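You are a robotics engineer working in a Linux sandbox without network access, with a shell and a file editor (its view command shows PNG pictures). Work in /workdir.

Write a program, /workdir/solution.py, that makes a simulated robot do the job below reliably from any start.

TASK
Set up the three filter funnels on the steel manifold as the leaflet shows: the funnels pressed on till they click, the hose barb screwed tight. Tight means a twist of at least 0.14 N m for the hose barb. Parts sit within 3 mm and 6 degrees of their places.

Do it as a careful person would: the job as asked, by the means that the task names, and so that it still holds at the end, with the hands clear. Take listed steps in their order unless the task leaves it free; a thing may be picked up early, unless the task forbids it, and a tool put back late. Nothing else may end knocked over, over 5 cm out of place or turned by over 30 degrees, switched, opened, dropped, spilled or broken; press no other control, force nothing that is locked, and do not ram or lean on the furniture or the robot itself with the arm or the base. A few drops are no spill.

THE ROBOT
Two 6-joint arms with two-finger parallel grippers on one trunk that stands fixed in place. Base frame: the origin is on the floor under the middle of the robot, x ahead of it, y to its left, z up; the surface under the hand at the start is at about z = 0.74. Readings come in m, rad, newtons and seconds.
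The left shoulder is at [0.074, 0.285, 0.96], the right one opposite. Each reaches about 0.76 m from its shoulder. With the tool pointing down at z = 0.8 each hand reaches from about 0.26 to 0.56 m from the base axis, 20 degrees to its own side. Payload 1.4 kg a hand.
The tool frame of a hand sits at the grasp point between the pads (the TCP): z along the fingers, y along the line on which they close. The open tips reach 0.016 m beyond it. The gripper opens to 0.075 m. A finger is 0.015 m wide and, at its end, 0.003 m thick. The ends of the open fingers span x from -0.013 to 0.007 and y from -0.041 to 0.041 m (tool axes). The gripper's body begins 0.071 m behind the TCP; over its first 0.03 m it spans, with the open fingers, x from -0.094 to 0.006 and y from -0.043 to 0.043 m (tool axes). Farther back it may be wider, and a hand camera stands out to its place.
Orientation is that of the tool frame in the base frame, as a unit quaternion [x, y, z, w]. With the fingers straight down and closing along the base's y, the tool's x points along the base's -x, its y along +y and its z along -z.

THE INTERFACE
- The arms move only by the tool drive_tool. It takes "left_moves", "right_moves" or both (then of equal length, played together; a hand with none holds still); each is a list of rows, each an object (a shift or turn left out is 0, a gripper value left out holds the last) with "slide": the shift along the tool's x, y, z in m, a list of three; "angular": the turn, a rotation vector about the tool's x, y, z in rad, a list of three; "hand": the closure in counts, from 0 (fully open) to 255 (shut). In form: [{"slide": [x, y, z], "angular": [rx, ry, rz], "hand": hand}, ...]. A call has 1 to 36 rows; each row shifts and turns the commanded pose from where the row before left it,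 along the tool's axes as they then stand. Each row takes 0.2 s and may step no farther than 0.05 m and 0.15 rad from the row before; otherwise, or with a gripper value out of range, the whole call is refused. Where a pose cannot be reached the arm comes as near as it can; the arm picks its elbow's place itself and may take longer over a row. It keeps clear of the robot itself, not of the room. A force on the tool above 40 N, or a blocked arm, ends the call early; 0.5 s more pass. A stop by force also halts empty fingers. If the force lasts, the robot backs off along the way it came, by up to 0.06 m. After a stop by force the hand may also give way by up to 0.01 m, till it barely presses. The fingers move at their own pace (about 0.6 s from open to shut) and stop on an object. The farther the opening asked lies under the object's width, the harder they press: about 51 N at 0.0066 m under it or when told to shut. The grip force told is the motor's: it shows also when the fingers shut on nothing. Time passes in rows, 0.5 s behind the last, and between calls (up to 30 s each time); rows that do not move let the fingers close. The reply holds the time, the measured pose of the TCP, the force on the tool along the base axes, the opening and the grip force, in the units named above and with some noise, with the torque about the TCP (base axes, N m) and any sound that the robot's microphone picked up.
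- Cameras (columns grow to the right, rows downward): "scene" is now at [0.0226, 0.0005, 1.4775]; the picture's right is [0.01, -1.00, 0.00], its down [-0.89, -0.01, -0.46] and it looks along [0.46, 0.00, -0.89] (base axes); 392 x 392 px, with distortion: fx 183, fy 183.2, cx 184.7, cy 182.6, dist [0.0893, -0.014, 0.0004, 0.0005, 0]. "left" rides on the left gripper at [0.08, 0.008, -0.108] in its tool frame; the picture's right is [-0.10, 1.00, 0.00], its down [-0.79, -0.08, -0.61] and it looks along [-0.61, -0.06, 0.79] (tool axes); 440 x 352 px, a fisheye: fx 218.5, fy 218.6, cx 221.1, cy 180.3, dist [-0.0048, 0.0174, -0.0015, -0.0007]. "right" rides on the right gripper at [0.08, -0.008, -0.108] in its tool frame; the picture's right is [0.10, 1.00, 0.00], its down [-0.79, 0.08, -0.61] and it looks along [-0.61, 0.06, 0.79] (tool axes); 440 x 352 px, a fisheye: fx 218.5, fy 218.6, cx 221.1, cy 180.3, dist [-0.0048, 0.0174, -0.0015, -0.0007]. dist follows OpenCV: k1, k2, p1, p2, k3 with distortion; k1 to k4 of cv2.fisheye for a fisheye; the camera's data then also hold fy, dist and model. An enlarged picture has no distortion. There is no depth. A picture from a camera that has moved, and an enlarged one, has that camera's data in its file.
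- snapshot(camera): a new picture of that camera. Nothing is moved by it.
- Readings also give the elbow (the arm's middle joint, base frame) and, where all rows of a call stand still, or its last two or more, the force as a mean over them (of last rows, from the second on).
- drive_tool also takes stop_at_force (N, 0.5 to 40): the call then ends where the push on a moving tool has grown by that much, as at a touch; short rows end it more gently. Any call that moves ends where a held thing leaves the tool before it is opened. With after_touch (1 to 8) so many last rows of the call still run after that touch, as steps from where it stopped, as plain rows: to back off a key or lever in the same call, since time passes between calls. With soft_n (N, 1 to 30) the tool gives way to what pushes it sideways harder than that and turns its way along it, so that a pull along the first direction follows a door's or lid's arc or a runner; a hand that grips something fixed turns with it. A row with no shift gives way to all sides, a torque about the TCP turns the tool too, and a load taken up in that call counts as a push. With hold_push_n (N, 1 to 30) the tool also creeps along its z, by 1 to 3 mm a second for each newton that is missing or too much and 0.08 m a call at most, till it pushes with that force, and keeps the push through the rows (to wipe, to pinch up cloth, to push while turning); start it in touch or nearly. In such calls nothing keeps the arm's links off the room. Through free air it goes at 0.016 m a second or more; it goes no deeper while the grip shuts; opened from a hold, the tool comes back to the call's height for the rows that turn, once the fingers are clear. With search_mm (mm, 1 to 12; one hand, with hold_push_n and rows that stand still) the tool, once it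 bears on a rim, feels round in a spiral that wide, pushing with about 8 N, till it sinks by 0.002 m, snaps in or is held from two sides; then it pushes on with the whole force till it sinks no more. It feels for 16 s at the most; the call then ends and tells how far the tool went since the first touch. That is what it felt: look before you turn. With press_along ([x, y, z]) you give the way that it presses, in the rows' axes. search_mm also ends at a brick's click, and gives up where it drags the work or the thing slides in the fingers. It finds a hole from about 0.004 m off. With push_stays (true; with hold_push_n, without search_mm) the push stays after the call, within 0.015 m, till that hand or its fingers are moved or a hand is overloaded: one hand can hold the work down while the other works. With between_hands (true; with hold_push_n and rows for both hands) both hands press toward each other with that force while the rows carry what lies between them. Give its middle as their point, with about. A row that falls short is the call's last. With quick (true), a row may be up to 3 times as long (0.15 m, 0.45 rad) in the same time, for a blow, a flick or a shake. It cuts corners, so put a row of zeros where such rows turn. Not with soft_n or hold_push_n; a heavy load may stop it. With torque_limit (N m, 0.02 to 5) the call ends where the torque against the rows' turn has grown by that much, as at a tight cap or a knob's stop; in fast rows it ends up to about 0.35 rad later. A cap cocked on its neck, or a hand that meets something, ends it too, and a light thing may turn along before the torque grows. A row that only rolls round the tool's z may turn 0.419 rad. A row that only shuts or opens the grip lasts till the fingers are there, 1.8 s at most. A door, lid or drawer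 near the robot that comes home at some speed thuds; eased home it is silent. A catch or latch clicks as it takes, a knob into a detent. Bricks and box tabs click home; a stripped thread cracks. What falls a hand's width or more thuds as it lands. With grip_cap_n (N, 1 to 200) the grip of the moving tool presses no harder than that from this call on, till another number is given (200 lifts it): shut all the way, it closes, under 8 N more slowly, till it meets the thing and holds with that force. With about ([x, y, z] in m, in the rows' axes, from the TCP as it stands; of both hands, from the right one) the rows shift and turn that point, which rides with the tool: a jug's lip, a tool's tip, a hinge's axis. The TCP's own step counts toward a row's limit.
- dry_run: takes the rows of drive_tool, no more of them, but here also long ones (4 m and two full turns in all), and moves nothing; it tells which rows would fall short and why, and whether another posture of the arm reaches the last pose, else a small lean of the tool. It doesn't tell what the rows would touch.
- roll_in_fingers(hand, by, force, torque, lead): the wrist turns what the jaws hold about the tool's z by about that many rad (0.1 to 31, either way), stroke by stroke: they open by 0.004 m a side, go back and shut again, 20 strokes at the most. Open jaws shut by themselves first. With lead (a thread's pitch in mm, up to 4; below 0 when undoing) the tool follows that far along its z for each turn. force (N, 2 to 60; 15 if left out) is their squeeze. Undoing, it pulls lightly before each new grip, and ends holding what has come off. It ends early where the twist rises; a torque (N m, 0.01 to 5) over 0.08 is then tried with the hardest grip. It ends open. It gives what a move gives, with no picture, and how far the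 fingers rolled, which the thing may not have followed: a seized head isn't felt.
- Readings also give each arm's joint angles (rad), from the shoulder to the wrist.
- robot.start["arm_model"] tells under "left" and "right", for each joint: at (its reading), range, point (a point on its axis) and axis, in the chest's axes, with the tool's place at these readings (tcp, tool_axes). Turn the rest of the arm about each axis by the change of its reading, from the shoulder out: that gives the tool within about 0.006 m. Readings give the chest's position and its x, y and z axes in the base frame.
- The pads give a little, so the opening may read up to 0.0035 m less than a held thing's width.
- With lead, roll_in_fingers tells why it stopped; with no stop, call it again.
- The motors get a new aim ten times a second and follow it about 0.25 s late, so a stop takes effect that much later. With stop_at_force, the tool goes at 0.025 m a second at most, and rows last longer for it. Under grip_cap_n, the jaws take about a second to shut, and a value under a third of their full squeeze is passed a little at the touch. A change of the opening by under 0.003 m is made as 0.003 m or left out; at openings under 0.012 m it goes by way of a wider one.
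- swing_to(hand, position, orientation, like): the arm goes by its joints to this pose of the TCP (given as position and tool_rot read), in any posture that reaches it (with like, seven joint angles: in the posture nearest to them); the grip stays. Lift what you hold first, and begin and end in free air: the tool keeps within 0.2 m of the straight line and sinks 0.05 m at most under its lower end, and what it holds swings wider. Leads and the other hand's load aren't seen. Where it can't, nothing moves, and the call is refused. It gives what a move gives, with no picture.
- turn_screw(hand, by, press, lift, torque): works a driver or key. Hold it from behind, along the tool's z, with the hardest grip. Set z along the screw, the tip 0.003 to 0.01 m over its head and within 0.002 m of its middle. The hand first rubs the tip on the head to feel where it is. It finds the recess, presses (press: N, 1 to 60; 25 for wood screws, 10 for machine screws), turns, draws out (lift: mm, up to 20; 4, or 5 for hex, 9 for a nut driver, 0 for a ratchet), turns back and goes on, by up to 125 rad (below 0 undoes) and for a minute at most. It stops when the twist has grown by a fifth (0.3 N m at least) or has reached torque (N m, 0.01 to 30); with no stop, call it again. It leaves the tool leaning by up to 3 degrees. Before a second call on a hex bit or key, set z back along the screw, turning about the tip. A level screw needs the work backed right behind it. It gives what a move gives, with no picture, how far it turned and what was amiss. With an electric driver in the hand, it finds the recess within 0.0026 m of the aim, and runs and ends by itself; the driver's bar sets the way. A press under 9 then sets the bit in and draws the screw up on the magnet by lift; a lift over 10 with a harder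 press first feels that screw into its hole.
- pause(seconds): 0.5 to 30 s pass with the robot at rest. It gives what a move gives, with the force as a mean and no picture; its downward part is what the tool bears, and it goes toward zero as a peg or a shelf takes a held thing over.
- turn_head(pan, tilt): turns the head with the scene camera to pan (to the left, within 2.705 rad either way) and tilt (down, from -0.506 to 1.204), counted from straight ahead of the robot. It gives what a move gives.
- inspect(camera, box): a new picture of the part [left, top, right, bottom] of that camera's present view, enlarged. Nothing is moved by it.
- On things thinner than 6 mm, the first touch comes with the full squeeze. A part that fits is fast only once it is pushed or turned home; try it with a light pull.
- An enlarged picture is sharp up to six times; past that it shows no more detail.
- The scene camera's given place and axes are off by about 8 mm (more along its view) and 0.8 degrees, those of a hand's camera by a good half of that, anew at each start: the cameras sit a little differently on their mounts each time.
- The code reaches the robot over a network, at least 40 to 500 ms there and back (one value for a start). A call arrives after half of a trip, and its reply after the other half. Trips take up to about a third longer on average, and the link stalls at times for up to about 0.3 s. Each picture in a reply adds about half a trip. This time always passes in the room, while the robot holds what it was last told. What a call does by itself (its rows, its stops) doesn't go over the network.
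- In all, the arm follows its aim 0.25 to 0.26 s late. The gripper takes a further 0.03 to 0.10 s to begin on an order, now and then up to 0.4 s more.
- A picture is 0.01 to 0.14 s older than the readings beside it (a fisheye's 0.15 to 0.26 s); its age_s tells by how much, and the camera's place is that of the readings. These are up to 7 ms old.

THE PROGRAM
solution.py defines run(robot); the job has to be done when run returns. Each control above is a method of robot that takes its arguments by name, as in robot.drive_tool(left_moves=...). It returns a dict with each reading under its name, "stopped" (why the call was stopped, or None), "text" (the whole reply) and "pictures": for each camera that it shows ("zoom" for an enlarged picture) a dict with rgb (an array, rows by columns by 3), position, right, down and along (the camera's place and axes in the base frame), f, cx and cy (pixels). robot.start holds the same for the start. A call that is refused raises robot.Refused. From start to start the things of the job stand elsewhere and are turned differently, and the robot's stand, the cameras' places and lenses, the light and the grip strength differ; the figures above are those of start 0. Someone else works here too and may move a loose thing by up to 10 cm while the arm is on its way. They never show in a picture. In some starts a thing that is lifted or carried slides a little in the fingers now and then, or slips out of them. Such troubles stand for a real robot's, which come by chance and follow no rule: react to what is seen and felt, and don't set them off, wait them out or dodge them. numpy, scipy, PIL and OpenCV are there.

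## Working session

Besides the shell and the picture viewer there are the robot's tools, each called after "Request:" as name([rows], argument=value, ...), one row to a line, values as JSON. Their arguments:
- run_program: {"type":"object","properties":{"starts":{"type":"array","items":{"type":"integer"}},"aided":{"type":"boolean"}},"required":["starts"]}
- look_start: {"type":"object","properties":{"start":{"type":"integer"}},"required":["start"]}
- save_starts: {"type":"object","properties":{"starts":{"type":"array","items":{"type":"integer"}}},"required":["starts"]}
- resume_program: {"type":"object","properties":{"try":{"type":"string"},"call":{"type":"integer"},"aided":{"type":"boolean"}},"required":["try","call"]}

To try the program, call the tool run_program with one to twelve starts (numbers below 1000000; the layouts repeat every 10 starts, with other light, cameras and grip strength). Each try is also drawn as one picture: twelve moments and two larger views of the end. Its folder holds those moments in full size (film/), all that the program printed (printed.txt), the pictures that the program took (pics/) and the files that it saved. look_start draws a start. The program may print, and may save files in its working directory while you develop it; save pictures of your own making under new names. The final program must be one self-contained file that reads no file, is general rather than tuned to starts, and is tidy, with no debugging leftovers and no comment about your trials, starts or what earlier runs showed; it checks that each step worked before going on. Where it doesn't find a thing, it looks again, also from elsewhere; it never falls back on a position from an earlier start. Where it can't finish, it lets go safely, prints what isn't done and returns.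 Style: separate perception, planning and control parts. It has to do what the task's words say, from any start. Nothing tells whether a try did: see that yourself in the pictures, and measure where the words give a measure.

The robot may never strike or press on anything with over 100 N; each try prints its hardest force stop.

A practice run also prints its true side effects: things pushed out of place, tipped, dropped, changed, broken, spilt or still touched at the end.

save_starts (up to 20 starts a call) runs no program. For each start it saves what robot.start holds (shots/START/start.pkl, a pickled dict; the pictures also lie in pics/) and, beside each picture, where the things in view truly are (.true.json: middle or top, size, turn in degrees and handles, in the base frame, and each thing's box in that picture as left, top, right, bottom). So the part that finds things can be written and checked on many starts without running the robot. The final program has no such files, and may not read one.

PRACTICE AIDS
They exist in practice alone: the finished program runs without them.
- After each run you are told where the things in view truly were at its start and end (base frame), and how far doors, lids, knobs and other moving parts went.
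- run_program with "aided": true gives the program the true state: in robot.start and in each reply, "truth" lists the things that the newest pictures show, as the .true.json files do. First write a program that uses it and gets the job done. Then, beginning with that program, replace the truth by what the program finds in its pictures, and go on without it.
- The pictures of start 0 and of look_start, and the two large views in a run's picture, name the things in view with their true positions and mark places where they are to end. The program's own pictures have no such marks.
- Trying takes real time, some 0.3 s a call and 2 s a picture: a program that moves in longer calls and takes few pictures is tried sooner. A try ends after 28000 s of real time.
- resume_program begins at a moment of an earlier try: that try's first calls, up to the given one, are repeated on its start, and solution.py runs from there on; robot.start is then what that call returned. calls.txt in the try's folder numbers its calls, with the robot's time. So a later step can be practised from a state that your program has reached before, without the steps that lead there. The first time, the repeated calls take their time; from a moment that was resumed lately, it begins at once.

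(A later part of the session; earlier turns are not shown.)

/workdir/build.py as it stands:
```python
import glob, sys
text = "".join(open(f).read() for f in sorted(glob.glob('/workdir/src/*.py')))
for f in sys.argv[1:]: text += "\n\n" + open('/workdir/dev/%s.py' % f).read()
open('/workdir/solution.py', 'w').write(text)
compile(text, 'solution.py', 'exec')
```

```bash
cd /workdir && cat src/e_world.py src/b_models.py
```

```text
def surface_samples(kind, eye):
    """Points spread over the side of a part that eye sees, and the colour of each."""
    view = axis_frame(kind.shape.middle, kind.shape.middle - eye)
    steps = np.linspace(-1, 1, 12) * kind.shape.reach
    rays = carry(view, [(x, y, 0) for x in steps for y in steps]) - eye
    depths = np.array([pierce(cylinder, eye, eye + 2 * rays, -1 * MM) for cylinder in kind.shape.cylinders])
    hit = depths.min(0) < 1
    colours = np.array([Picture.COLOURS.index(colour) for colour in kind.paint])
    return eye + 2 * rays[hit] * depths.min(0)[hit, None], colours[depths.argmin(0)[hit]]


def resting(shape, tilt, yaw, spot):
    """The pose of a shape that lies with its middle over a spot on the floor."""
    T = spin(2, yaw) @ spin(1, tilt)
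    return shifted(T, spot - level(carry(T, shape.middle)) - carry(T, shape.skin)[:, 2].min() * UP)


class Overhead(Picture):
    """The part of a picture round a spot, redrawn as if the camera looked straight down."""

    def __init__(self, picture, camera, spot, radius, pixel):
        self.camera, self.spot, self.pixel = frame(camera[:3, 3], np.diag([1, -1, -1])), spot, pixel
        half = int(radius / pixel)
        steps = np.arange(-half, half + 1) * pixel
        plane = carry(inv(camera), spot + steps[:, None] * EX - steps[:, None, None] * EY)
        rgb = cv2.remap(picture.rgb, picture.project(plane).astype(np.float32), None, cv2.INTER_LINEAR,
                        borderMode=cv2.BORDER_REPLICATE)
        x, y, height = carry(inv(self.camera), spot) / pixel
        super().__init__(dict(rgb=rgb, f=height, cx=half - x, cy=half - y, position=camera[:3, 3],
                              right=EX, down=-EY, along=-UP))
        valid = picture.shows(picture.project(plane[::2, ::2])) & (plane[::2, ::2, 2] > 0)
        self.edges, self.tints = self.edge_maps(2) * valid, self.colour_maps()[:, ::2, ::2] * valid

    def likeness(self, shape, pose, reach, kind=None):
        """How well a shape fits here, for each shift of its pose by up to `reach` cells."""
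        u, normals = Sighting(self, self.camera, shape, pose, spacing=6).project()
        score = slide_template(self.edges, direction_bins(normals), u / 2, reach) / max(len(u), 1)
        if kind:
            points, colours = surface_samples(kind, carry(inv(pose), self.camera[:3, 3]))
            u = self.project(carry(inv(self.camera) @ pose, points))
            score = (score + 0.1) * (slide_template(self.tints, colours, u / 2, reach) / len(u)) ** 2
        return score

    def search(self, shape, poses, radius, count, kind=None):
        """The best few fits, apart from each other, of these poses shifted by up to `radius`."""
        reach = int(radius / self.pixel / 2)
        scores = np.array([self.likeness(shape, pose, reach, kind) for pose in poses])
        best, found = scores.max(0), []
        for _ in range(count):
            row, column = np.unravel_index(best.argmax(), best.shape)
            pose = poses[scores[:, row, column].argmax()]
            scale = 2 * (self.camera[2, 3] - carry(pose, shape.middle)[2]) / self.f[0]
            found.append((best[row, column], shifted(pose, scale * np.array([column - reach, reach - row, 0]))))
            cv2.circle(best, (int(column), int(row)), int(0.7 * shape.reach / self.pixel), 0, -1)
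        return found


def told_pose(reply, side):
    return frame(reply[side + "_position"], Rotation.from_quat(reply[side + "_tool_rot"]).as_matrix())


class World:
    """All that is known of the room and the robot, kept up to date from pictures."""

    LEAST_EDGE_POINTS = 14

    def __init__(self, start):
        self.belief = belief = Belief()
        self.lenses = {name: Picture(data) for name, data in start["pictures"].items()}
        self.cameras = {"scene": Body(belief, self.lenses["scene"].told, doubt((6, 6, 10), 0.7))}
        self.tools, self.mounts = {}, {}
        for side in SIDES:
            arm, told = Arm(start["arm_model"][side], np.array(start["chest position"])), told_pose(start, side)
            self.tools[side] = Tool(belief, arm, told, start[side + "_width"])
            self.mounts[side] = inv(told) @ self.lenses[side].told
            self.cameras[side] = Body(belief, self.mounts[side], doubt((3.5, 3.5, 7), 0.4), self.tools[side])
        self.board, self.manifold = Thing(belief, board_shape()), Thing(belief, manifold_shape())
        self.parts = [Thing(belief, kind.shape, kind) for kind in STEPS for _ in kind.places]

    def things(self):
        return [thing for thing in [self.manifold, self.board] + self.parts if thing.state != "lost"]

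    def lost(self):
        return [thing for thing in [self.manifold, self.board] + self.parts if thing.state == "lost"]

    def stack(self, place):
        """The parts that are seated at a place on the manifold, from the bottom up."""
        return [part for part in self.parts if part.state == "seated" and abs(part.local[1, 3] - place) < 0.02]

    def seat(self, kind, place):
        """The pose of a part that sits on what is under it at a place."""
        pose = self.manifold.pose @ frame([0, place, kind.seat])
        for below in [part for part in self.stack(place) if part.kind.seat < kind.seat][-1:]:
            pose[:2, 3] = carry(below.pose, below.kind.height * UP)[:2]
        return pose

    def floor(self, point):
        """The spot on the board or on the table under a point."""
        on_board = self.board.state != "lost" and (abs(carry(inv(self.board.pose), point)) < self.board.shape.high)[:2].all()
        return level(point) + (TABLE_HEIGHT + BOARD_THICKNESS * on_board) * UP

    def leaflet_distance(self, points):
        """How far points are from the room that the leaflet takes up behind the board."""
        return LEAFLET - (points - self.board.pose[:3, 3]) @ self.board.pose[:3, 0]

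    def screens(self, name, body):
        """The shapes, with their poses, that may stand between a camera and a body."""
        solids = [(thing.shape, thing.pose) for thing in self.things() if thing not in (body, self.board)]
        solids += [solid for side, tool in self.tools.items() if tool is not body for solid in tool.solids(side != name)]
        eye = self.cameras[name].pose[:3, 3]
        middles = np.array([carry(pose, shape.middle) for shape, pose in solids + [(body.shape, body.pose)]]) - eye
        reaches = np.array([shape.reach for shape, _ in solids] + [body.shape.reach]) / norm(middles, axis=1)
        spans = np.where(reaches < 1, np.arcsin(np.minimum(reaches, 1)), np.pi)
        apart = np.arccos(np.clip(unit(middles) @ unit(middles[-1]), -1, 1))
        return [solid for solid, near in zip(solids, apart < spans + spans[-1]) if near]

    def sight(self, name, picture, body):
        return Sighting(picture, self.cameras[name].pose, body.shape, body.pose, self.screens(name, body))

    def tint(self, name, picture, part, pose):
        """How well the colours in a picture agree with a part at this pose."""
        camera = self.cameras[name].pose
        points, colours = surface_samples(part.kind, carry(inv(pose), camera[:3, 3]))
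        u = picture.project(carry(inv(camera) @ pose, points))
        seen = picture.shows(u) & unscreened(camera[:3, 3], carry(pose, points), self.screens(name, part))
        columns, rows = np.round(u[seen]).astype(int).T
        return picture.colour_maps()[colours[seen], rows, columns].mean() if seen.any() else 1.0

    def fit(self, name, picture, bodies):
        """Fits together those of the bodies that a picture should show; None if there are none."""
        sightings = {body: self.sight(name, picture, body) for body in bodies}
        sightings = {body: s for body, s in sightings.items() if len(s.points) >= self.LEAST_EDGE_POINTS}
        if not sightings:
            return None
        camera = self.cameras[name].screws()
        B = np.vstack([adjoint(inv(body.pose)) @ (body.screws() - camera) for body in sightings])
        misfit = [doubt(0.15, 0.15 * MM / body.shape.reach / DEG) for body in sightings]
        fit = EdgeFit(list(sightings.values()), B @ self.belief.cov @ B.T + np.diag(np.concatenate(misfit) ** 2))
        fit.B, fit.share = B, np.mean([s.share for s in sightings.values()])
        return fit

    def accept(self, fit):
        self.belief.update(fit.B, fit.spread, fit.z, fit.information)

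    def review(self, name, picture, thing):
        """Marks a thing as lost if a picture should show it clearly and doesn't."""
        if norm(thing.middle - self.cameras[name].pose[:3, 3]) < 0.33:
            fit = self.fit(name, picture, [thing])
            if fit and fit.share > 0.6 and fit.quality < 0.38:
                thing.state = "lost"

    def haunts(self):
        """Spots round which to look for lost parts: where they were last, and all over the table."""
        return ([self.floor(part.middle) for part in self.lost() if part.seen],
                list(carry(self.board.pose, [(x, y, 0) for y in (0, -0.22, 0.22, -0.44, 0.44) for x in (0.1, -0.11)])))

    def sits(self, part, place):
        """Whether a part is where it belongs."""
        seat = self.seat(part.kind, place)
        return norm(part.middle - carry(seat, part.shape.middle)) < 3 * MM and angle(part.pose[:3, 2], UP) < 5 * DEG

    def find_fixtures(self, name, picture):
        """Looks for the board, and for the manifold on it, in a wide picture."""
        for thing, radius, pixel, ends in ((self.board, 0.3, 3 * MM, (0,)), (self.manifold, 0.15, 2 * MM, (0, 180))):
            if thing.state == "lost":
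                guess = frame([0.47, 0, TABLE_HEIGHT + BOARD_THICKNESS]) if thing is self.board else self.board.pose
                view = Overhead(picture, self.cameras[name].pose, guess[:3, 3], radius + thing.shape.reach, pixel)
                poses = [guess @ spin(2, (yaw + end) * DEG) for yaw in range(-44, 45, 2) for end in ends]
                score, pose = view.search(thing.shape, poses, radius, 1)[0]
                thing.put(pose, doubt((6, 6, 0.1), (0.03, 0.03, 1.5)))
                fit = self.fit(name, picture, [thing])
                if score < 0.3 or not fit or fit.quality < 0.45:
                    return False
                self.accept(fit)
                thing.state = "fixed"
        return True

    def rest_poses(self, kind, tilt, spot, turns):
        yaws = np.linspace(0, 2 * np.pi, turns if np.sin(tilt) > 0.01 else 1, endpoint=False)
        return [resting(kind.shape, tilt, yaw, self.floor(spot)) for yaw in yaws]

    def find_parts(self, name, tiles, radius):
        """Looks for the lost parts in tiles: pictures, each with the spot round which to look."""
        views = [(picture, Overhead(picture, self.cameras[name].pose, self.floor(spot), radius + 0.05, MM))
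                 for picture, spot in tiles]
        for kind in sorted(STEPS, key=lambda kind: -kind.radius):
            lost, guesses = [part for part in self.lost() if part.kind is kind], []
            for picture, view in views if lost else []:
                poses = [pose for tilt in kind.rests for pose in self.rest_poses(kind, tilt, view.spot, 12)]
                guesses += [(score, carry(pose, kind.shape.middle), picture, view)
                            for score, pose in view.search(kind.shape, poses, radius, 4, kind) if score > 0.1]
            for _, spot, picture, view in sorted(guesses, key=lambda guess: -guess[0])[:16]:
                if lost and self.gap(spot[None]) > 0.4 * kind.radius:
                    if self.confirm(name, picture, lost[-1], self.guesses(view, kind, spot)):
                        lost.pop()

    def gap(self, points):
        """How near some points come to the things on the table."""
        return min(thing.shape.distance(carry(inv(thing.pose), points)).min()
                   for thing in self.things() if thing is not self.board)

    def guesses(self, view, kind, spot):
        """The ways in which a part may lie at a spot, each with a bonus for being likely."""
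        found = []
        for rank, tilt in enumerate(kind.rests):
            poses = self.rest_poses(kind, tilt, spot, 24)
            found += [(*view.search(kind.shape, poses[k:k + 12], 0.016, 1, kind)[0], rank) for k in range(0, len(poses), 12)]
        best = max(score for score, _, _ in found)
        return [(0.1 * score - 0.07 * rank, pose) for score, pose, rank in found if score > 0.5 * best]

    def confirm(self, name, picture, part, guesses):
        """Tries some poses of a loose part and takes the best. If that isn't convincing, the part is lost."""
        part.state, before, sigma, fits = "lost", part.pose, doubt((4, 4, 3), 5), []
        for bonus, pose in guesses:
            part.put(pose, sigma)
            fit = self.fit(name, picture, [part])
            if fit:
                fits.append((fit.quality + bonus - 0.005 * fit.surprise, fit, pose))
        if fits:
            _, fit, guess = max(fits, key=lambda fit: fit[0])
            part.put(guess, sigma)
            pose = guess @ twist(fit.z)
            if (fit.share > 0.65 and fit.quality > 0.6 and self.tint(name, picture, part, pose) > 0.55
                    and self.gap(carry(pose, part.shape.skin)) > -5 * MM):
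                self.accept(fit)
                part.state, part.seen = "loose", True
                return True
        part.put(before, sigma)
        return False


# ----------------------------------------------------------------------------
# Models of the kit and of the robot
# ----------------------------------------------------------------------------
SIDES = {"left": 1, "right": -1}
TABLE_HEIGHT, BOARD_THICKNESS = 0.74, 8 * MM
CUPS, PORT = (-100 * MM, 0.0, 100 * MM), -172 * MM
LEAFLET = 0.2   # from the board's middle to the leaflet's foot
UPSIDE_DOWN = [*range(100, 151, 5), *range(-150, -99, 5)]   # pitches of the fingers on a part that lies on its head
HOLDERS = ((-105.1, -60), (-105.1, 40.1), (-105.1, 140.2), (-30, 325.3))


class Grip:
    """A way to hold a round part: across it at some height, with the fingers pitched against its axis.

    `pad` is the spot on the pads that meets the part; the fingertips keep between the heights `span`.
    """

    def __init__(self, pitch, height, width, pad, span=(-99, 99), cost=0.0):
        self.pitch, self.width, self.cost = pitch * DEG, width * MM, cost
        turn = spin(1, np.pi + self.pitch)
        tips = height + (np.array([(6.3, 0, 15.6), (-5, 0, 15.6)]) - pad) @ turn[:3, 2]
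        height += max(span[0] - tips.min(), 0) if abs(pitch) < 90 else min(span[1] - tips.max(), 0)
        self.local = shifted(turn, (pad - height * turn[:3, 2]) * MM)   # the part's pose in the tool frame


def grips(pitches, *args, **options):
    return [Grip(pitch, *args, **options) for pitch in pitches]


class Kind:
    """One sort of part. All are round; z runs from the foot up the axis."""

    def __init__(self, name, shape, paint, holds, rests, stands, seat, depth, weight, push, topple=None, places=CUPS):
        self.name, self.shape, self.grips = name, shape, holds
        self.height, self.radius = shape.high[2], shape.high[0]
        self.paint = paint                    # the colour of each cylinder
        self.rests = np.array(rests) * DEG    # tilts at which it can lie still, the likeliest first
        self.stands = np.array(stands) * DEG  # tilts at which the robot may put it down
        self.topple = topple                  # a tilt from which it falls to a better one, and that one
        self.places = places                  # where along the manifold one of them belongs
        self.seat = seat * MM                 # height of its foot in the finished manifold
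        self.depth = depth * MM               # how far it goes into its seat
        self.weight = weight                  # in newtons
        self.push = push                      # the most newtons that it takes to bring it home


def barb_shape():
    shape = Shape().cylinder(0, 10, 4.9, bevel=(1, 0), ends=(True, False)).cylinder(10, 22, 12.85, ends=(False, False))
    for z in (24.4, 30.4, 36.4, 42.4):
        shape.cylinder(z, min(z + 6, 48), 5.3, ends=(True, False), taper=1.6)
    return shape.ring(10, 12.5).ring(22, 12.5).ring(48, 3.8)


BASE = Kind("filter base",
            Shape().cylinder(0, 27, 13.45, bevel=(2, 0), ends=(True, False)).cylinder(26.8, 34.6, 27)
            .cylinder(34.6, 43, 22.7).ring(43, 5.4),
            ("dark", "blue", "blue"), grips([*range(-50, 76, 5), *UPSIDE_DOWN], 31, 54, (0, 0, 7), (-99, 40)),
            rests=(0, 62, 180), stands=[0], seat=43, depth=17, weight=0.4, push=12, topple=(78, 62))
SUPPORT = Kind("filter support",
               Shape().cylinder(0, 11.7, 5, ends=(True, False)).cylinder(11.7, 19, 20),
               ("white",) * 2, grips([*range(-35, 66, 5), *UPSIDE_DOWN], 15.3, 40, (0, 0, 9), (12.5, 16.5)),
               rests=(0, 35, 180, 90), stands=[0], seat=74.5, depth=12, weight=0.1, push=6, topple=(72, 35))
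FUNNEL = Kind("filter funnel",
              Shape().cylinder(0, 12.2, 27.8).cylinder(12.2, 70, 27, ends=(False, True)).ring(70, 23.6)
              .ring(30.3, 27.1).ring(43.4, 27.1).ring(56.4, 27.1),
              ("dark", "amber"),
              grips(range(-120, 121, 6), 42, 54, (-3, 0, 0)) + grips(range(-96, 97, 6), 54, 54, (0, 0, 7), cost=0.6),
              rests=(91, 0, 180), stands=[91, 0], seat=78, depth=15, weight=0.4, push=25)
LID = Kind("funnel lid",
           Shape().cylinder(0, 7.3, 22.6, ends=(True, False)).cylinder(7.3, 9.7, 28.5).cylinder(9.7, 25, 8, bevel=(0, 1.5)),
           ("white",) * 3, grips(range(-25, 66, 5), 19, 16, (0, 0, 9), (13, 99)) + grips(UPSIDE_DOWN, 8.5, 57, (0, 0, 7)),
           rests=(0, 18, 144, 180), stands=[0], seat=141.5, depth=7, weight=0.15, push=6, topple=(62, 0))
BARB = Kind("hose barb", barb_shape(), ("amber",) * 6, grips(range(-120, 121, 6), 16, 26, (0, 0, 9)),
            rests=(90, 108, 52, 0), stands=[90], seat=44, depth=10, weight=0.6, push=3, places=[PORT])
STEPS = (BASE, SUPPORT, FUNNEL, LID, BARB)


def board_shape():
    shape = Shape().box((-165, -380, -8), (165, 380, 0), uprights=False, spacing=60)
    for x, y in HOLDERS:
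        shape.box((x - 12.6, y - 12.6, 0), (x + 12.6, y + 12.6, 13)).ring(13, 5.4, frame([x * MM, y * MM, 0]))
    return shape


def manifold_shape():
    shape = Shape().cylinder(-189, 160, 13, axis_frame([0, 0, 26 * MM], EY))
    for y in (-140, 145):
        shape.box((-55, y - 6.5, 0), (55, y + 6.5, 21.7))
    for y in CUPS:
        shape.cylinder(42.3, 60, 18.4, frame(y * EY)).ring(60, 14.4, frame(y * EY))
    return shape.cylinder(36, 54, 11, frame(PORT * EY), ends=(False, True)).ring(54, 5.4, frame(PORT * EY)).ring(41, 11.1, frame(PORT * EY))


def finger_shape(side):
    """One finger in the tool frame, with its pad at y = 0."""
    cuts = [(15.6, -5, 3), (-11, -28, 7), (-37, -56, 17), (-50, -92, 23), (-66, -94, 23)]
    slices = [[(x, side * y, z) for x in (6.3, back) for y in (0, thick)] for z, back, thick in cuts]
    shape = Shape()
    for a, b, spacing in zip(slices, slices[1:], (6, 14, 30, 40)):
        shape.block(a + b, spacing)
    return shape


def finger_outline(width):
    """The outline of both fingers as the hand's own camera sees it."""
    line = np.array([(6.7, 22.3, -48.1), (6.6, 9.4, -17.3), (6.3, 7.4, -11.3), (6.3, 2.6, 15.6), (5.4, 0.2, 15.6),
                     (-4.8, 0.1, 15.5), (-16.3, 0, 2.3), (-29.7, 0.9, -12.9), (-54, 2.5, -36.7)])
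    line[:, 1] += width / MM / 2
    return Shape().polyline(line).polyline(line * (1, -1, 1))


FINGERS = {side: finger_shape(side) for side in (1, -1)}
PALM = (Shape().box((-94, -44, -92), (6, 44, -64), spacing=30)
        .cylinder(-200, -92, 32, frame([-44 * MM, 0, 0]))
        .box((-15, -13, -128), (75, 13, -110), spacing=30).box((68, -22, -135), (105, 22, -99)))
LIMB = Shape().cylinder(-40, 300, 55)
FULL_OPENING = 75 * MM


def hand_corners(width):
    """The points of the hand that come nearest to a table."""
    half = width / MM / 2
    corners = np.array([(6.3, half + 3, 15.6), (-5, half + 3, 15.6), (-92, half + 23, -50), (105, 22, -99)])
    return np.vstack([corners, corners * (1, -1, 1)]) * MM


class Arm:
    """Kinematics of one arm. Its joints: swivel, shoulder, elbow, wrist, side tilt and roll."""

    STIFFNESS = np.array([75, 75, 75, 11, 11, 11])   # N m / rad
    LEAST_ELBOW_BEND = 0.2
    MOST_SWIVEL = 1.25                               # farther inward, the upper arm meets the trunk

    def __init__(self, model, chest):
        used = [j for j, axis in enumerate(model["axis"]) if norm(axis) > 0.5]
        points, axes = np.array(model["point"])[used] + chest, unit(np.array(model["axis"])[used])
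        tool = frame(model["tcp"] + chest, Rotation.from_matrix(np.transpose(model["tool_axes"])).as_matrix())
        wrist = points[5] + axes[5] * ((points[4] - points[5]) @ axes[5])
        self.base = level(points[0]) + points[1, 2] * UP
        self.offset = norm(points[1] - self.base)
        self.links = norm([points[2] - points[1], points[3] - points[2], wrist - points[3]], axis=1)
        self.tcp = (tool[:3, 3] - wrist) @ tool[:3, :3]
        q = self.joints(tool)
        sense = np.sign((self.screws(q)[3:].T * axes).sum(1))
        room = np.array(model["range"])[used] - np.array(model["at"])[used, None]
        self.limits = np.sort(q[:, None] + sense[:, None] * room)
        self.limits[2, 0] = self.LEAST_ELBOW_BEND
        self.limits[0] = np.sort(np.sign(self.base[1]) * np.array([-self.MOST_SWIVEL, np.pi / 2]))

    def joints(self, T):
        """Joint angles for tool poses; beyond reach, the elbow comes out straight."""
        wrist = T[..., :3, 3] - T[..., :3, :3] @ self.tcp - self.base
        swivel = np.arctan2(wrist[..., 1], wrist[..., 0])
        R = spin(2, -swivel) @ T
        pitch = np.arctan2(R[..., 0, 2], R[..., 2, 2]) % (2 * np.pi)
        tilt, roll = np.arcsin(np.clip(-R[..., 1, 2], -1, 1)), np.arctan2(R[..., 1, 0], R[..., 1, 1])
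        upper, fore, last = self.links
        out = np.hypot(wrist[..., 0], wrist[..., 1]) - self.offset - last * np.sin(pitch)
        up = wrist[..., 2] - last * np.cos(pitch)
        elbow = np.arccos(np.clip((out ** 2 + up ** 2 - upper ** 2 - fore ** 2) / (2 * upper * fore), -1, 1))
        shoulder = np.arctan2(out, up) - np.arctan2(fore * np.sin(elbow), upper + fore * np.cos(elbow))
        return np.stack([swivel, shoulder, elbow, pitch - shoulder - elbow, tilt, roll], -1)

    def knuckles(self, q):
        """The shoulder, the elbow and the two wrist points."""
        lean = np.cumsum(q[..., 1:4], -1)
        out = self.offset + np.insert(np.cumsum(self.links * np.sin(lean), -1), 0, 0, -1)
        up = np.insert(np.cumsum(self.links * np.cos(lean), -1), 0, 0, -1)
        return self.base + np.stack([out * np.cos(q[..., :1]), out * np.sin(q[..., :1]), up], -1)

    def pose(self, q):
        T = spin(2, q[..., 0]) @ spin(1, q[..., 1:4].sum(-1)) @ spin(0, q[..., 4]) @ spin(2, q[..., 5])
        T[..., :3, 3] = self.knuckles(q)[..., 3, :] + T[..., :3, :3] @ self.tcp
        return T

    def screws(self, q):
        """The twist of the tool in the base frame per turn of each joint, as columns."""
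        wrist = spin(2, q[..., 0]) @ spin(1, q[..., 1:4].sum(-1))
        across = wrist[..., :3, 1]
        axes = np.stack([0 * across + UP, across, across, across, wrist[..., :3, 0], self.pose(q)[..., :3, 2]], -2)
        points = np.insert(self.knuckles(q)[..., [0, 1, 2, 3, 3], :], 0, self.base, -2)
        return np.concatenate([np.cross(points, axes), axes], -1).swapaxes(-1, -2)

    def room(self, q):
        """How far the nearest joint is from its limit."""
        return np.minimum(q - self.limits[:, 0], self.limits[:, 1] - q).min(-1)
```

```bash
cd /workdir && python3 build.py log
```

```text
(no output)
```

Request:
run_program(starts=[4,0])

```text
start 4: the program ran to its end; ended at 159 s after 117 calls; force stops 0; side effects: none; picture: runs/018_start4/film.png
truly, at the start (base frame, m): filter base middle [0.579, -0.238, 0.769], turned -3.0 degrees; filter support middle [0.287, 0.09, 0.757], turned -77.0 degrees; funnel lid middle [0.492, 0.225, 0.76], turned -90.0 degrees; filter base middle [0.399, -0.263, 0.769], turned -90.0 degrees; filter support middle [0.271, 0.024, 0.757], turned 82.0 degrees; funnel lid middle [0.348, 0.372, 0.758], turned -2.0 degrees; filter base middle [0.27, -0.228, 0.769], turned -110.0 degrees; filter support middle [0.386, -0.181, 0.757], turned -101.0 degrees; funnel lid middle [0.267, 0.282, 0.76], turned 30.0 degrees; filter funnel middle [0.503, -0.441, 0.768], turned -153.0 degrees; filter funnel middle [0.409, -0.369, 0.776], turned -121.0 degrees; filter funnel middle [0.268, -0.334, 0.775], turned -80.0 degrees; hose barb middle [0.432, 0.37, 0.753], turned 19.0 degrees; steel manifold middle [0.477, -0.02, 0.778], turned -90.0 degrees; blue work board middle [0.427, -0.02, 0.75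], turned -90.0 degrees
truly, at the end (base frame, m): filter base middle [0.579, -0.238, 0.769], turned -3.0 degrees; filter support middle [0.287, 0.09, 0.757], turned -77.0 degrees; funnel lid middle [0.492, 0.225, 0.76], turned -90.0 degrees; filter base middle [0.477, 0.095, 0.812], turned -52.0 degrees; filter support middle [0.271, 0.024, 0.757], turned 82.0 degrees; funnel lid middle [0.348, 0.372, 0.758], turned -2.0 degrees; filter base middle [0.27, -0.228, 0.769], turned -110.0 degrees; filter support middle [0.386, -0.181, 0.757], turned -101.0 degrees; funnel lid middle [0.267, 0.282, 0.76], turned 30.0 degrees; filter funnel middle [0.503, -0.441, 0.768], turned -153.0 degrees; filter funnel middle [0.412, -0.371, 0.776], turned -40.0 degrees; filter funnel middle [0.269, -0.339, 0.775], turned -83.0 degrees; hose barb middle [0.432, 0.37, 0.753], turned 19.0 degrees
 pic 47 right | all q0.80 s1 | all q0.80 s0 
   pic 48 right 
      confirm 48 filter base True q0.85 s0 t0.98 [ 268.2 -217.7  770.1] tilt 0 Trying again: the right arm stopped short: right hand out of reach, approached as far as the arm can: row 4 (row 4: the arm would meet the robot's body; short by 0.011 m and 0.0 rad).
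Not done: 2 of 3 x filter base not in place.
Not done: 3 of 3 x filter support not in place.
Not done: 3 of 3 x filter funnel not in place.
Not done: 3 of 3 x funnel lid not in place.
Not done: 1 of 1 x hose barb not in place.
Not done: the hose barb isn't screwed tight.

                                                                                                                                                                                                                                                                                                                                                                                                                                                                                                                                                                                                                                                                                                                                                                                                                                                                                                                                                                                                                                                                                                                                                                                                                                                                                                                                                                                                                                                                                                                                                                                                                                                                                                                                                                                                                                                                                                                                                                            .

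start 0: the program ran to its end; ended at 347 s after 192 calls; force stops 0; side effects: none; picture: runs/018_start0/film.png
truly, at the start (base frame, m): filter base middle [0.492, -0.213, 0.769], turned -90.0 degrees; filter support middle [0.253, 0.174, 0.75], turned -9.0 degrees; funnel lid middle [0.541, 0.265, 0.76], turned 136.0 degrees; filter base middle [0.368, -0.216, 0.769], turned 66.0 degrees; filter support middle [0.325, -0.066, 0.757], turned -177.0 degrees; funnel lid middle [0.285, 0.355, 0.76], turned 65.0 degrees; filter base middle [0.264, -0.25, 0.769], turned 64.0 degrees; filter support middle [0.37, 0.18, 0.757], turned 91.0 degrees; funnel lid middle [0.381, 0.274, 0.76], turned 131.0 degrees; filter funnel middle [0.415, -0.376, 0.768], turned 171.0 degrees; filter funnel middle [0.504, -0.411, 0.768], turned -106.0 degrees; filter funnel middle [0.284, -0.365, 0.773], turned -85.0 degrees; hose barb middle [0.465, 0.462, 0.753], turned -106.0 degrees; blue work board middle [0.427, 0.03, 0.75], turned -90.0 degrees; steel manifold middle [0.477, 0.03, 0.778], turned -90.0 degrees
truly, at the end (base frame, m): filter base middle [0.477, 0.145, 0.812], turned -75.0 degrees; filter support middle [0.253, 0.174, 0.75], turned -9.0 degrees; funnel lid middle [0.541, 0.265, 0.76], turned 136.0 degrees; filter base middle [0.478, 0.045, 0.812], turned 89.0 degrees; filter support middle [0.478, -0.055, 0.831], turned 154.0 degrees; funnel lid middle [0.285, 0.355, 0.76], turned 65.0 degrees; filter base middle [0.477, -0.055, 0.811], turned 80.0 degrees; filter support middle [0.357, -0.121, 0.757], turned 62.0 degrees; funnel lid middle [0.381, 0.274, 0.76], turned 131.0 degrees; filter funnel middle [0.415, -0.376, 0.768],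 turned 171.0 degrees; filter funnel middle [0.504, -0.411, 0.768], turned -106.0 degrees; filter funnel middle [0.289, -0.364, 0.773], turned -39.0 degrees; hose barb middle [0.465, 0.462, 0.753], turned -106.0 degrees
ort left pitch 15 [242.9 174.4 750.2] t 333.2 
   pic 75 left | all q0.73 s1 | all q0.73 s0 
   pic 76 left 
      confirm 76 filter support True q0.97 s0 t0.96 [243.0 174.3 750.0] tilt 0 Trying again: the left arm stopped short: left hand out of reach, approached as far as the arm can: row 4 (row 4: the arm would meet the robot's body; short by 0.009 m and 0.0 rad).
Not done: 2 of 3 x filter support not in place.
Not done: 3 of 3 x filter funnel not in place.
Not done: 3 of 3 x funnel lid not in place.
Not done: 1 of 1 x hose barb not in place.
Not done: the hose barb isn't screwed tight.

                                                                                                                                                                                                                                                                                                                                                                                                                                                                                                                                                                                                                                                                                                                                                                                                                                                                                                                                                                                                                                                                                                                                                                                                                                                                                                                                                                                                                                                                                                                                                                                                                                              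                                                                                                                                                                                                                                                                                                                              .
```

```bash
cd /workdir && cat runs/018_start0/printed.txt | cut -c1-260 | head -230
```

```text
   pic 0 scene 
   pic 1 scene 
   pic 2 scene 
   pic 3 scene 
   pic 4 scene 
   pic 5 scene 
   pic 6 scene 
   pic 7 scene 
   pic 8 scene 
   pic 9 scene 
   pic 10 scene | all q0.96 s3 | all q0.98 s3 | all q0.95 s0 | all q0.95 s0 | all q0.94 s0 | all q0.97 s0 | all q0.98 s0 | all q0.70 s0 | all q0.98 s0 | all q0.96 s0 
      confirm 6 funnel lid True q0.97 s0 t1.00 [371.1 274.4 760.2] tilt 1 
      confirm 5 funnel lid True q0.97 s0 t1.00 [531.2 265.3 760.6] tilt 0 
      confirm 10 funnel lid True q0.96 s0 t1.00 [274.4 355.1 760.6] tilt 1 
      confirm 8 filter funnel True q0.85 s4 t0.82 [ 274.2 -369.7  766.1] tilt 98 
      confirm 7 filter funnel True q0.81 s1 t0.99 [ 402.7 -377.7  767.2] tilt 92 
      confirm 7 filter funnel True q0.89 s0 t0.97 [ 493.3 -412.4  766.4] tilt 90 
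      confirm 4 filter base True q0.99 s0 t1.00 [ 356.6 -216.7  769.8] tilt 0 
      confirm 4 filter base True q0.98 s0 t1.00 [ 252.3 -250.2  770.1] tilt 0 
      confirm 3 filter base True q0.94 s0 t0.99 [ 480.5 -213.7  770.1] tilt 0 
      confirm 6 filter support True q0.94 s0 t1.00 [359.5 179.9 757.4] tilt 1 
      confirm 6 filter support True q0.93 s0 t1.00 [242.2 174.0 749.5] tilt 0 
      confirm 2 filter support True q0.96 s0 t1.00 [313.7 -66.4 757.6] tilt 0 
      confirm 9 hose barb True q0.83 s0 t0.97 [455.2 462.6 752.3] tilt 90 
   pic 11 left | all q0.87 s6 | all q0.86 s0 
   pic 12 left | tool q0.92 s4 [-2.3 -5.5  1.1] [ 0.2 -0.2] 
   pic 13 left | all q0.80 s1 | all q0.80 s0 
   pic 14 left | all q0.88 s2 | all q0.88 s0 
   pic 15 right | all q0.86 s10 | all q0.86 s3 
   pic 16 right | tool q0.92 s5 [ 1.1  4.6 -2.3] [ 0.2 -0.2] 
   pic 17 right | all q0.88 s6 | all q0.88 s0 
   pic 18 right | all q0.84 s5 | all q0.84 s1 
PICK filter base right pitch 40 [ 481.6 -213.8  770.1] t 47.9 
   pic 19 right | all q0.86 s3 | all q0.87 s0 
   pic 20 right 
      confirm 20 filter base True q0.82 s0 t0.95 [ 481.2 -213.3  770.5] tilt 0 
    settle  err [-0.8 -0.7 -0.4] F [-0.3  0.1  0.6] w71.8 [ -2   0   3 -10  -1   3] 
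    shut  30 F [ 0.2 -0.3  0.2] w53.2 [ 0  0  3 -7  1  2] 
INSERT 0.1 
   pic 21 right | all q0.91 s5 | all q0.90 s0 
   pic 22 right | fold q0.77 s4 | base q0.74 s0 t0.91 [ 0.9 -0.6  1.0] [-0.3 -0.6] h 41.2 
    settle off [-0.6  0.0 22.4] tilt [0.0 0.2] err [-0.6  0.2  0.4] F [-0.3 -0.2  0.0] w53.2 [ -2  -5   4 -12  -2   0] 
   pic 23 right | fold q0.72 s1 | base q0.72 s0 t0.90 h 22.0 
    settle off [-0.9 -0.9 11.1] tilt [0.3 0.2] err [-0.8 -0.8 -1.4] F [ 0.1  1.5 -0.1] w53.2 [ 1 -5 -2 -8  3  2] 
    settle off [-1.0 -0.9  1.2] tilt [0.3 0.3] err [-0.8 -0.8  1.3] F [ 0.9 -0.7 -0.5] w53.2 [  0  -2   5 -19   1   2] 
   pic 24 right | fold q0.72 s2 | base q0.78 s0 t1.00 [ 0.5  0.0 -0.9] [-0.2  0.0] h 0.3 
    SITS True [-0.4 -0.5  0.3] [0.2 0.5] 
PICK filter base right pitch 25 [ 357.4 -216.4  770.1] t 82.1 
   pic 25 right | all q0.82 s2 | all q0.82 s0 
   pic 26 right 
      confirm 26 filter base True q0.88 s0 t0.98 [ 357.4 -215.9  770.5] tilt 1 
    settle  err [0.3 0.5 0.0] F [0.7 0.7 0.5] w71.8 [-2 -1  2 -1 -2 -3] 
    shut  30 F [-0.1 -0.2  0.1] w51.7 [-2 -2  3 -4 -2 -3] 
INSERT 0.0 
   pic 27 right | all q0.91 s0 | all q0.91 s0 
   pic 28 right | fold q0.87 s4 | base q0.84 s0 t0.97 [ 0.2 -0.1  1.0] [-0.1  0.8] h 40.5 
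    settle off [-0.1  0.1 21.9] tilt [-0.0  0.0] err [-0.1  0.1 -0.1] F [0.2 0.4 0.4] w51.7 [ 0 -3 -1 -2 -1  0] 
   pic 29 right | fold q0.86 s5 [ 0.8 -0.8  0.3] [ 0.0 -0.0] | base q0.80 s0 t0.97 h 21.7 
    settle off [-0.6  0.1 11.4] tilt [ 0.2 -0.0] err [-0.5  0.1 -1.1] F [ 0.2 -0.2 -0.4] w51.7 [ 2 -5 -2 -2  3  0] 
    settle off [-0.5  0.0  0.1] tilt [ 0.1 -0.2] err [-0.4 -0.1  0.1] F [0.1 0.6 1.4] w51.7 [ 1  0 -7  0  4 -1] 
   pic 30 right | fold q0.93 s6 [-1.0  1.4  0.4] [0.2 0.0] | base q0.86 s0 t0.98 h -0.0 
    SITS True [ 0.3 -0.3 -0.0] [0.2 0.4] 
PICK filter base right pitch 15 [ 253.0 -249.6  769.9] t 115.3 
   pic 31 right | all q0.83 s18 | all q0.83 s1 
   pic 32 right 
      confirm 32 filter base True q0.84 s0 t1.00 [ 252.9 -249.8  770.1] tilt 1 
    settle  err [ 0.3  0.5 -0.5] F [-0.9  0.9 -0.1] w71.8 [-2 -5  2  0  1 -1] 
    shut  30 F [-0.1 -0.0 -0.1] w52.1 [-4 -5  2  0 -2 -4] 
INSERT -0.1 
   pic 33 right | all q0.87 s0 | all q0.87 s0 
   pic 34 right | fold q0.93 s3 | base q0.87 s1 t0.98 [ 2.1 -0.8  0.9] [-1.5 -0.2] h 40.0 
    settle off [-1.6 -0.3 20.0] tilt [0.2 0.0] err [-1.4 -0.2 -2.0] F [ 2.3  1.6 -0.3] w52.1 [  2  -2 -10   3   2   0] 
   pic 35 right | fold q0.85 s3 [ 1.1 -0.4  0.3] [ 0.0 -0.1] | base q0.84 s0 t0.98 h 19.3 
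    settle off [-1.3  1.0 11.4] tilt [ 0.1 -0.1] err [-1.3  1.0 -1.1] F [-0.1 -0.2 -1.3] w52.1 [-1 -2 -7  3  2  2] 
    settle off [-0.6  1.7 -0.2] tilt [ 0.0 -0.2] err [-0.5  1.6 -0.2] F [1.8 1.0 1.5] w52.1 [-2 -2 -4  2  3 -2] 
   pic 36 right | fold q0.89 s4 [-0.3  1.5  0.3] [ 0.1 -0.0] | base q0.87 s1 t0.99 [-0.9 -1.7  0.1] [-0.4  0.7] h -0.1 
    SITS True [-0.1 -0.2 -0.1] [0.3 0.5] 
PICK filter support right pitch 20 [314.5 -65.8 757.6] t 148.3 
   pic 37 right | all q0.80 s2 | all q0.80 s0 
   pic 38 right 
      confirm 38 filter support True q0.98 s0 t1.00 [314.0 -65.7 758.3] tilt 0 
    settle  err [-0.1 -0.2 -0.8] F [-0.1  0.0 -1.2] w58.1 [ 1 -3  1  0  1  0] 
    shut  30 F [-0.2 -0.5 -0.1] w38.4 [ 0 -3  0  0  1 -1] 
INSERT -0.1 
   pic 39 right | all q0.88 s1 | all q0.88 s0 
   pic 40 right | fold q0.79 s2 | base q0.89 s2 t0.99 | port q0.93 s0 t1.00 [ 1.2 -0.1  0.5] [-0.2 -0.5] h 35.2 Trying again: the filter support has slid too far in the fingers.

INSERT -0.1 
   pic 41 right | all q0.88 s1 | all q0.88 s0 
   pic 42 right | fold q0.73 s1 | base q0.87 s2 t1.00 | port q0.95 s0 t1.00 h 36.9 Trying again: the filter support has slid too far in the fingers.

PUT [383.7   2.0 748.0] tilt 0 
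   pic 43 right | all q0.88 s1 | all q0.88 s0 
   pic 44 right | port q0.98 s0 t1.00 
    settle  err [0.4 0.8 1.1] F [-0.5 -0.2 -1.0] w38.4 [ 0  0  3 -3  2 -1] 
PICK filter support right pitch 20 [385.1   3.6 758.6] t 186.4 
   pic 45 right | all q0.89 s2 | all q0.89 s0 
   pic 46 right 
      confirm 46 filter support True q0.99 s0 t1.00 [384.2   4.0 758.3] tilt 0 
    settle  err [-0.3 -0.1  0.5] F [-0.5 -0.1  0.7] w58.1 [ 1  1  0 -3  0 -3] 
    shut  30 F [-0.1 -0.0  0.2] w38.8 [ 0  1  0  1  0 -3] 
INSERT -0.1 
   pic 47 right | all q0.89 s1 | all q0.89 s0 
   pic 48 right | fold q0.79 s1 | base q0.88 s1 t0.99 | port q0.94 s0 t1.00 h 35.4 
    settle off [ 0.5 -0.5 19.1] tilt [-0.0 -0.1] err [ 0.4 -0.5  2.1] F [ 0.8 -0.4 -0.7] w38.8 [ 1  2  3 -5  0 -1] 
   pic 49 right | fold q0.82 s3 | base q0.86 s1 t0.99 | port q0.92 s0 t1.00 h 19.1 
    settle off [ 0.5 -1.0  6.7] tilt [ 0.0 -0.1] err [ 0.5 -1.0 -0.8] F [ 1.4  1.3 -0.1] w38.8 [ 3  0 -5  5  1 -3] 
    settle off [ 0.8 -0.5  0.1] tilt [-0.2 -0.2] err [ 0.7 -0.6  0.1] F [ 0.1 -0.3 -0.1] w38.8 [ 1  3 -6  7  0 -1] 
   pic 50 right | fold q0.91 s0 | base q0.88 s0 t0.99 | port q0.98 s0 t1.00 h 0.4 
    SITS True [ 0.4 -0.2  0.4] [-0.3 -0.1] 
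PICK filter support left pitch 20 [242.2 174.5 749.6] t 216.4 
   pic 51 left | all q0.72 s1 | all q0.72 s0 | REVIEW port q0.54 sh0.61 
   pic 52 left 
      confirm 52 filter support True q0.96 s0 t0.94 [243.0 174.3 750.2] tilt 0 Trying again: the left arm stopped short: left hand out of reach, approached as far as the arm can: row 3 (row 3: the arm would meet the robot's body; short by 0.007 m and 0.0 rad).

PICK filter support left pitch 20 [359.7 180.0 758.0] t 233.2 
   pic 53 left | all q0.84 s2 | all q0.84 s0 
   pic 54 left 
      confirm 54 filter support True q0.99 s0 t0.95 [360.2 180.4 758.3] tilt 0 
    settle  err [-2.8  1.1 -1.8] F [-0.5  0.6  0.1] w58.1 [ 0 -1 -9  3 -1 -3] 
    shut  30 F [-0.1  0.1  0.1] w39.1 [-1  0 -8  4 -3 -3] 
INSERT 0.0 
   pic 55 left | all q0.80 s2 | all q0.80 s1 
   pic 56 left | fold q0.84 s3 | base q0.84 s2 t0.99 | port q0.86 s1 t0.84 [1.5 0.0 0.5] [ 0.1 -0.6] h 32.4 Trying again: the filter support has slid too far in the fingers.

INSERT 0.0 
   pic 57 left | all q0.81 s1 | all q0.81 s0 
   pic 58 left | fold q0.81 s3 | base q0.86 s1 t1.00 | port q0.88 s0 t0.84 h 39.8 Trying again: the filter support has slid too far in the fingers.

PUT [ 343.9 -118.0  748.0] tilt 0 
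   pic 59 left | all q0.85 s3 | all q0.85 s0 
   pic 60 left | port q0.90 s0 t0.72 
    settle  err [ 0.3 -0.5  1.0] F [-1.0  0.5  0.2] w39.1 [-1  3 -4  4  1 -4] 
PICK filter support left pitch 15 [243.1 174.3 750.0] t 270.9 
   pic 61 left | all q0.73 s1 | all q0.73 s0 
   pic 62 left 
      confirm 62 filter support True q0.97 s0 t0.95 [243.0 174.3 750.2] tilt 0 Trying again: the left arm stopped short: left hand out of reach, approached as far as the arm can: row 4 (row 4: the arm would meet the robot's body; short by 0.008 m and 0.0 rad).

PICK filter support left pitch 15 [243.0 174.3 750.2] t 281.8 
   pic 63 left | all q0.73 s1 | all q0.73 s0 
   pic 64 left 
      confirm 64 filter support True q0.95 s0 t0.94 [243.1 174.6 750.0] tilt 0 Trying again: the left arm stopped short: left hand out of reach, approached as far as the arm can: row 4 (row 4: the arm would meet the robot's body; short by 0.01 m and 0.0 rad).

PICK filter support left pitch 15 [243.1 174.6 750.0] t 290.4 
   pic 65 left | all q0.73 s2 | all q0.74 s0 
   pic 66 left 
      confirm 66 filter support True q0.96 s0 t0.93 [243.0 174.2 750.0] tilt 0 Trying again: the left arm stopped short: left hand out of reach, approached as far as the arm can: row 4 (row 4: the arm would meet the robot's body; short by 0.009 m and 0.0 rad).

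PICK filter support left pitch 15 [243.0 174.2 750.0] t 298.8 
   pic 67 left | all q0.75 s1 | all q0.75 s0 
   pic 68 left 
      confirm 68 filter support True q0.96 s0 t0.93 [242.9 174.2 750.1] tilt 0 Trying again: the left arm stopped short: left hand out of reach, approached as far as the arm can: row 4 (row 4: the arm would meet the robot's body; short by 0.009 m and 0.0 rad).

PICK filter support left pitch 15 [242.9 174.2 750.1] t 307.5 
   pic 69 left | all q0.72 s3 | all q0.72 s0 
   pic 70 left 
      confirm 70 filter support True q0.95 s0 t0.93 [243.2 174.8 750.0] tilt 0 Trying again: the left arm stopped short: left hand out of reach, approached as far as the arm can: row 4 (row 4: the arm would meet the robot's body; short by 0.008 m and 0.0 rad).

PICK filter support left pitch 15 [243.2 174.8 750.0] t 316.0 
   pic 71 left | all q0.73 s1 | all q0.73 s0 
   pic 72 left 
      confirm 72 filter support True q0.95 s0 t0.93 [242.9 174.5 750.2] tilt 0 Trying again: the left arm stopped short: left hand out of reach, approached as far as the arm can: row 4 (row 4: the arm would meet the robot's body; short by 0.009 m and 0.0 rad).

PICK filter support left pitch 15 [242.9 174.5 750.2] t 324.5 
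   pic 73 left | all q0.73 s1 | all q0.73 s0 
   pic 74 left 
      confirm 74 filter support True q0.95 s0 t0.95 [242.9 174.4 750.2] tilt 0 Trying again: the left arm stopped short: left hand out of reach, approached as far as the arm can: row 4 (row 4: the arm would meet the robot's body; short by 0.009 m and 0.0 rad).

PICK filter support left pitch 15 [242.9 174.4 750.2] t 333.2 
   pic 75 left | all q0.73 s1 | all q0.73 s0 
   pic 76 left 
      confirm 76 filter support True q0.97 s0 t0.96 [243.0 174.3 750.0] tilt 0 Trying again: the left arm stopped short: left hand out of reach, approached as far as the arm can: row 4 (row 4: the arm would meet the robot's body; short by 0.009 m and 0.0 rad).
Not done: 2 of 3 x filter support not in place.
Not done: 3 of 3 x filter funnel not in place.
Not done: 3 of 3 x funnel lid not in place.
Not done: 1 of 1 x hose barb not in place.
Not done: the hose barb isn't screwed tight.

                                                                                                                                                                                                                                                                    
```

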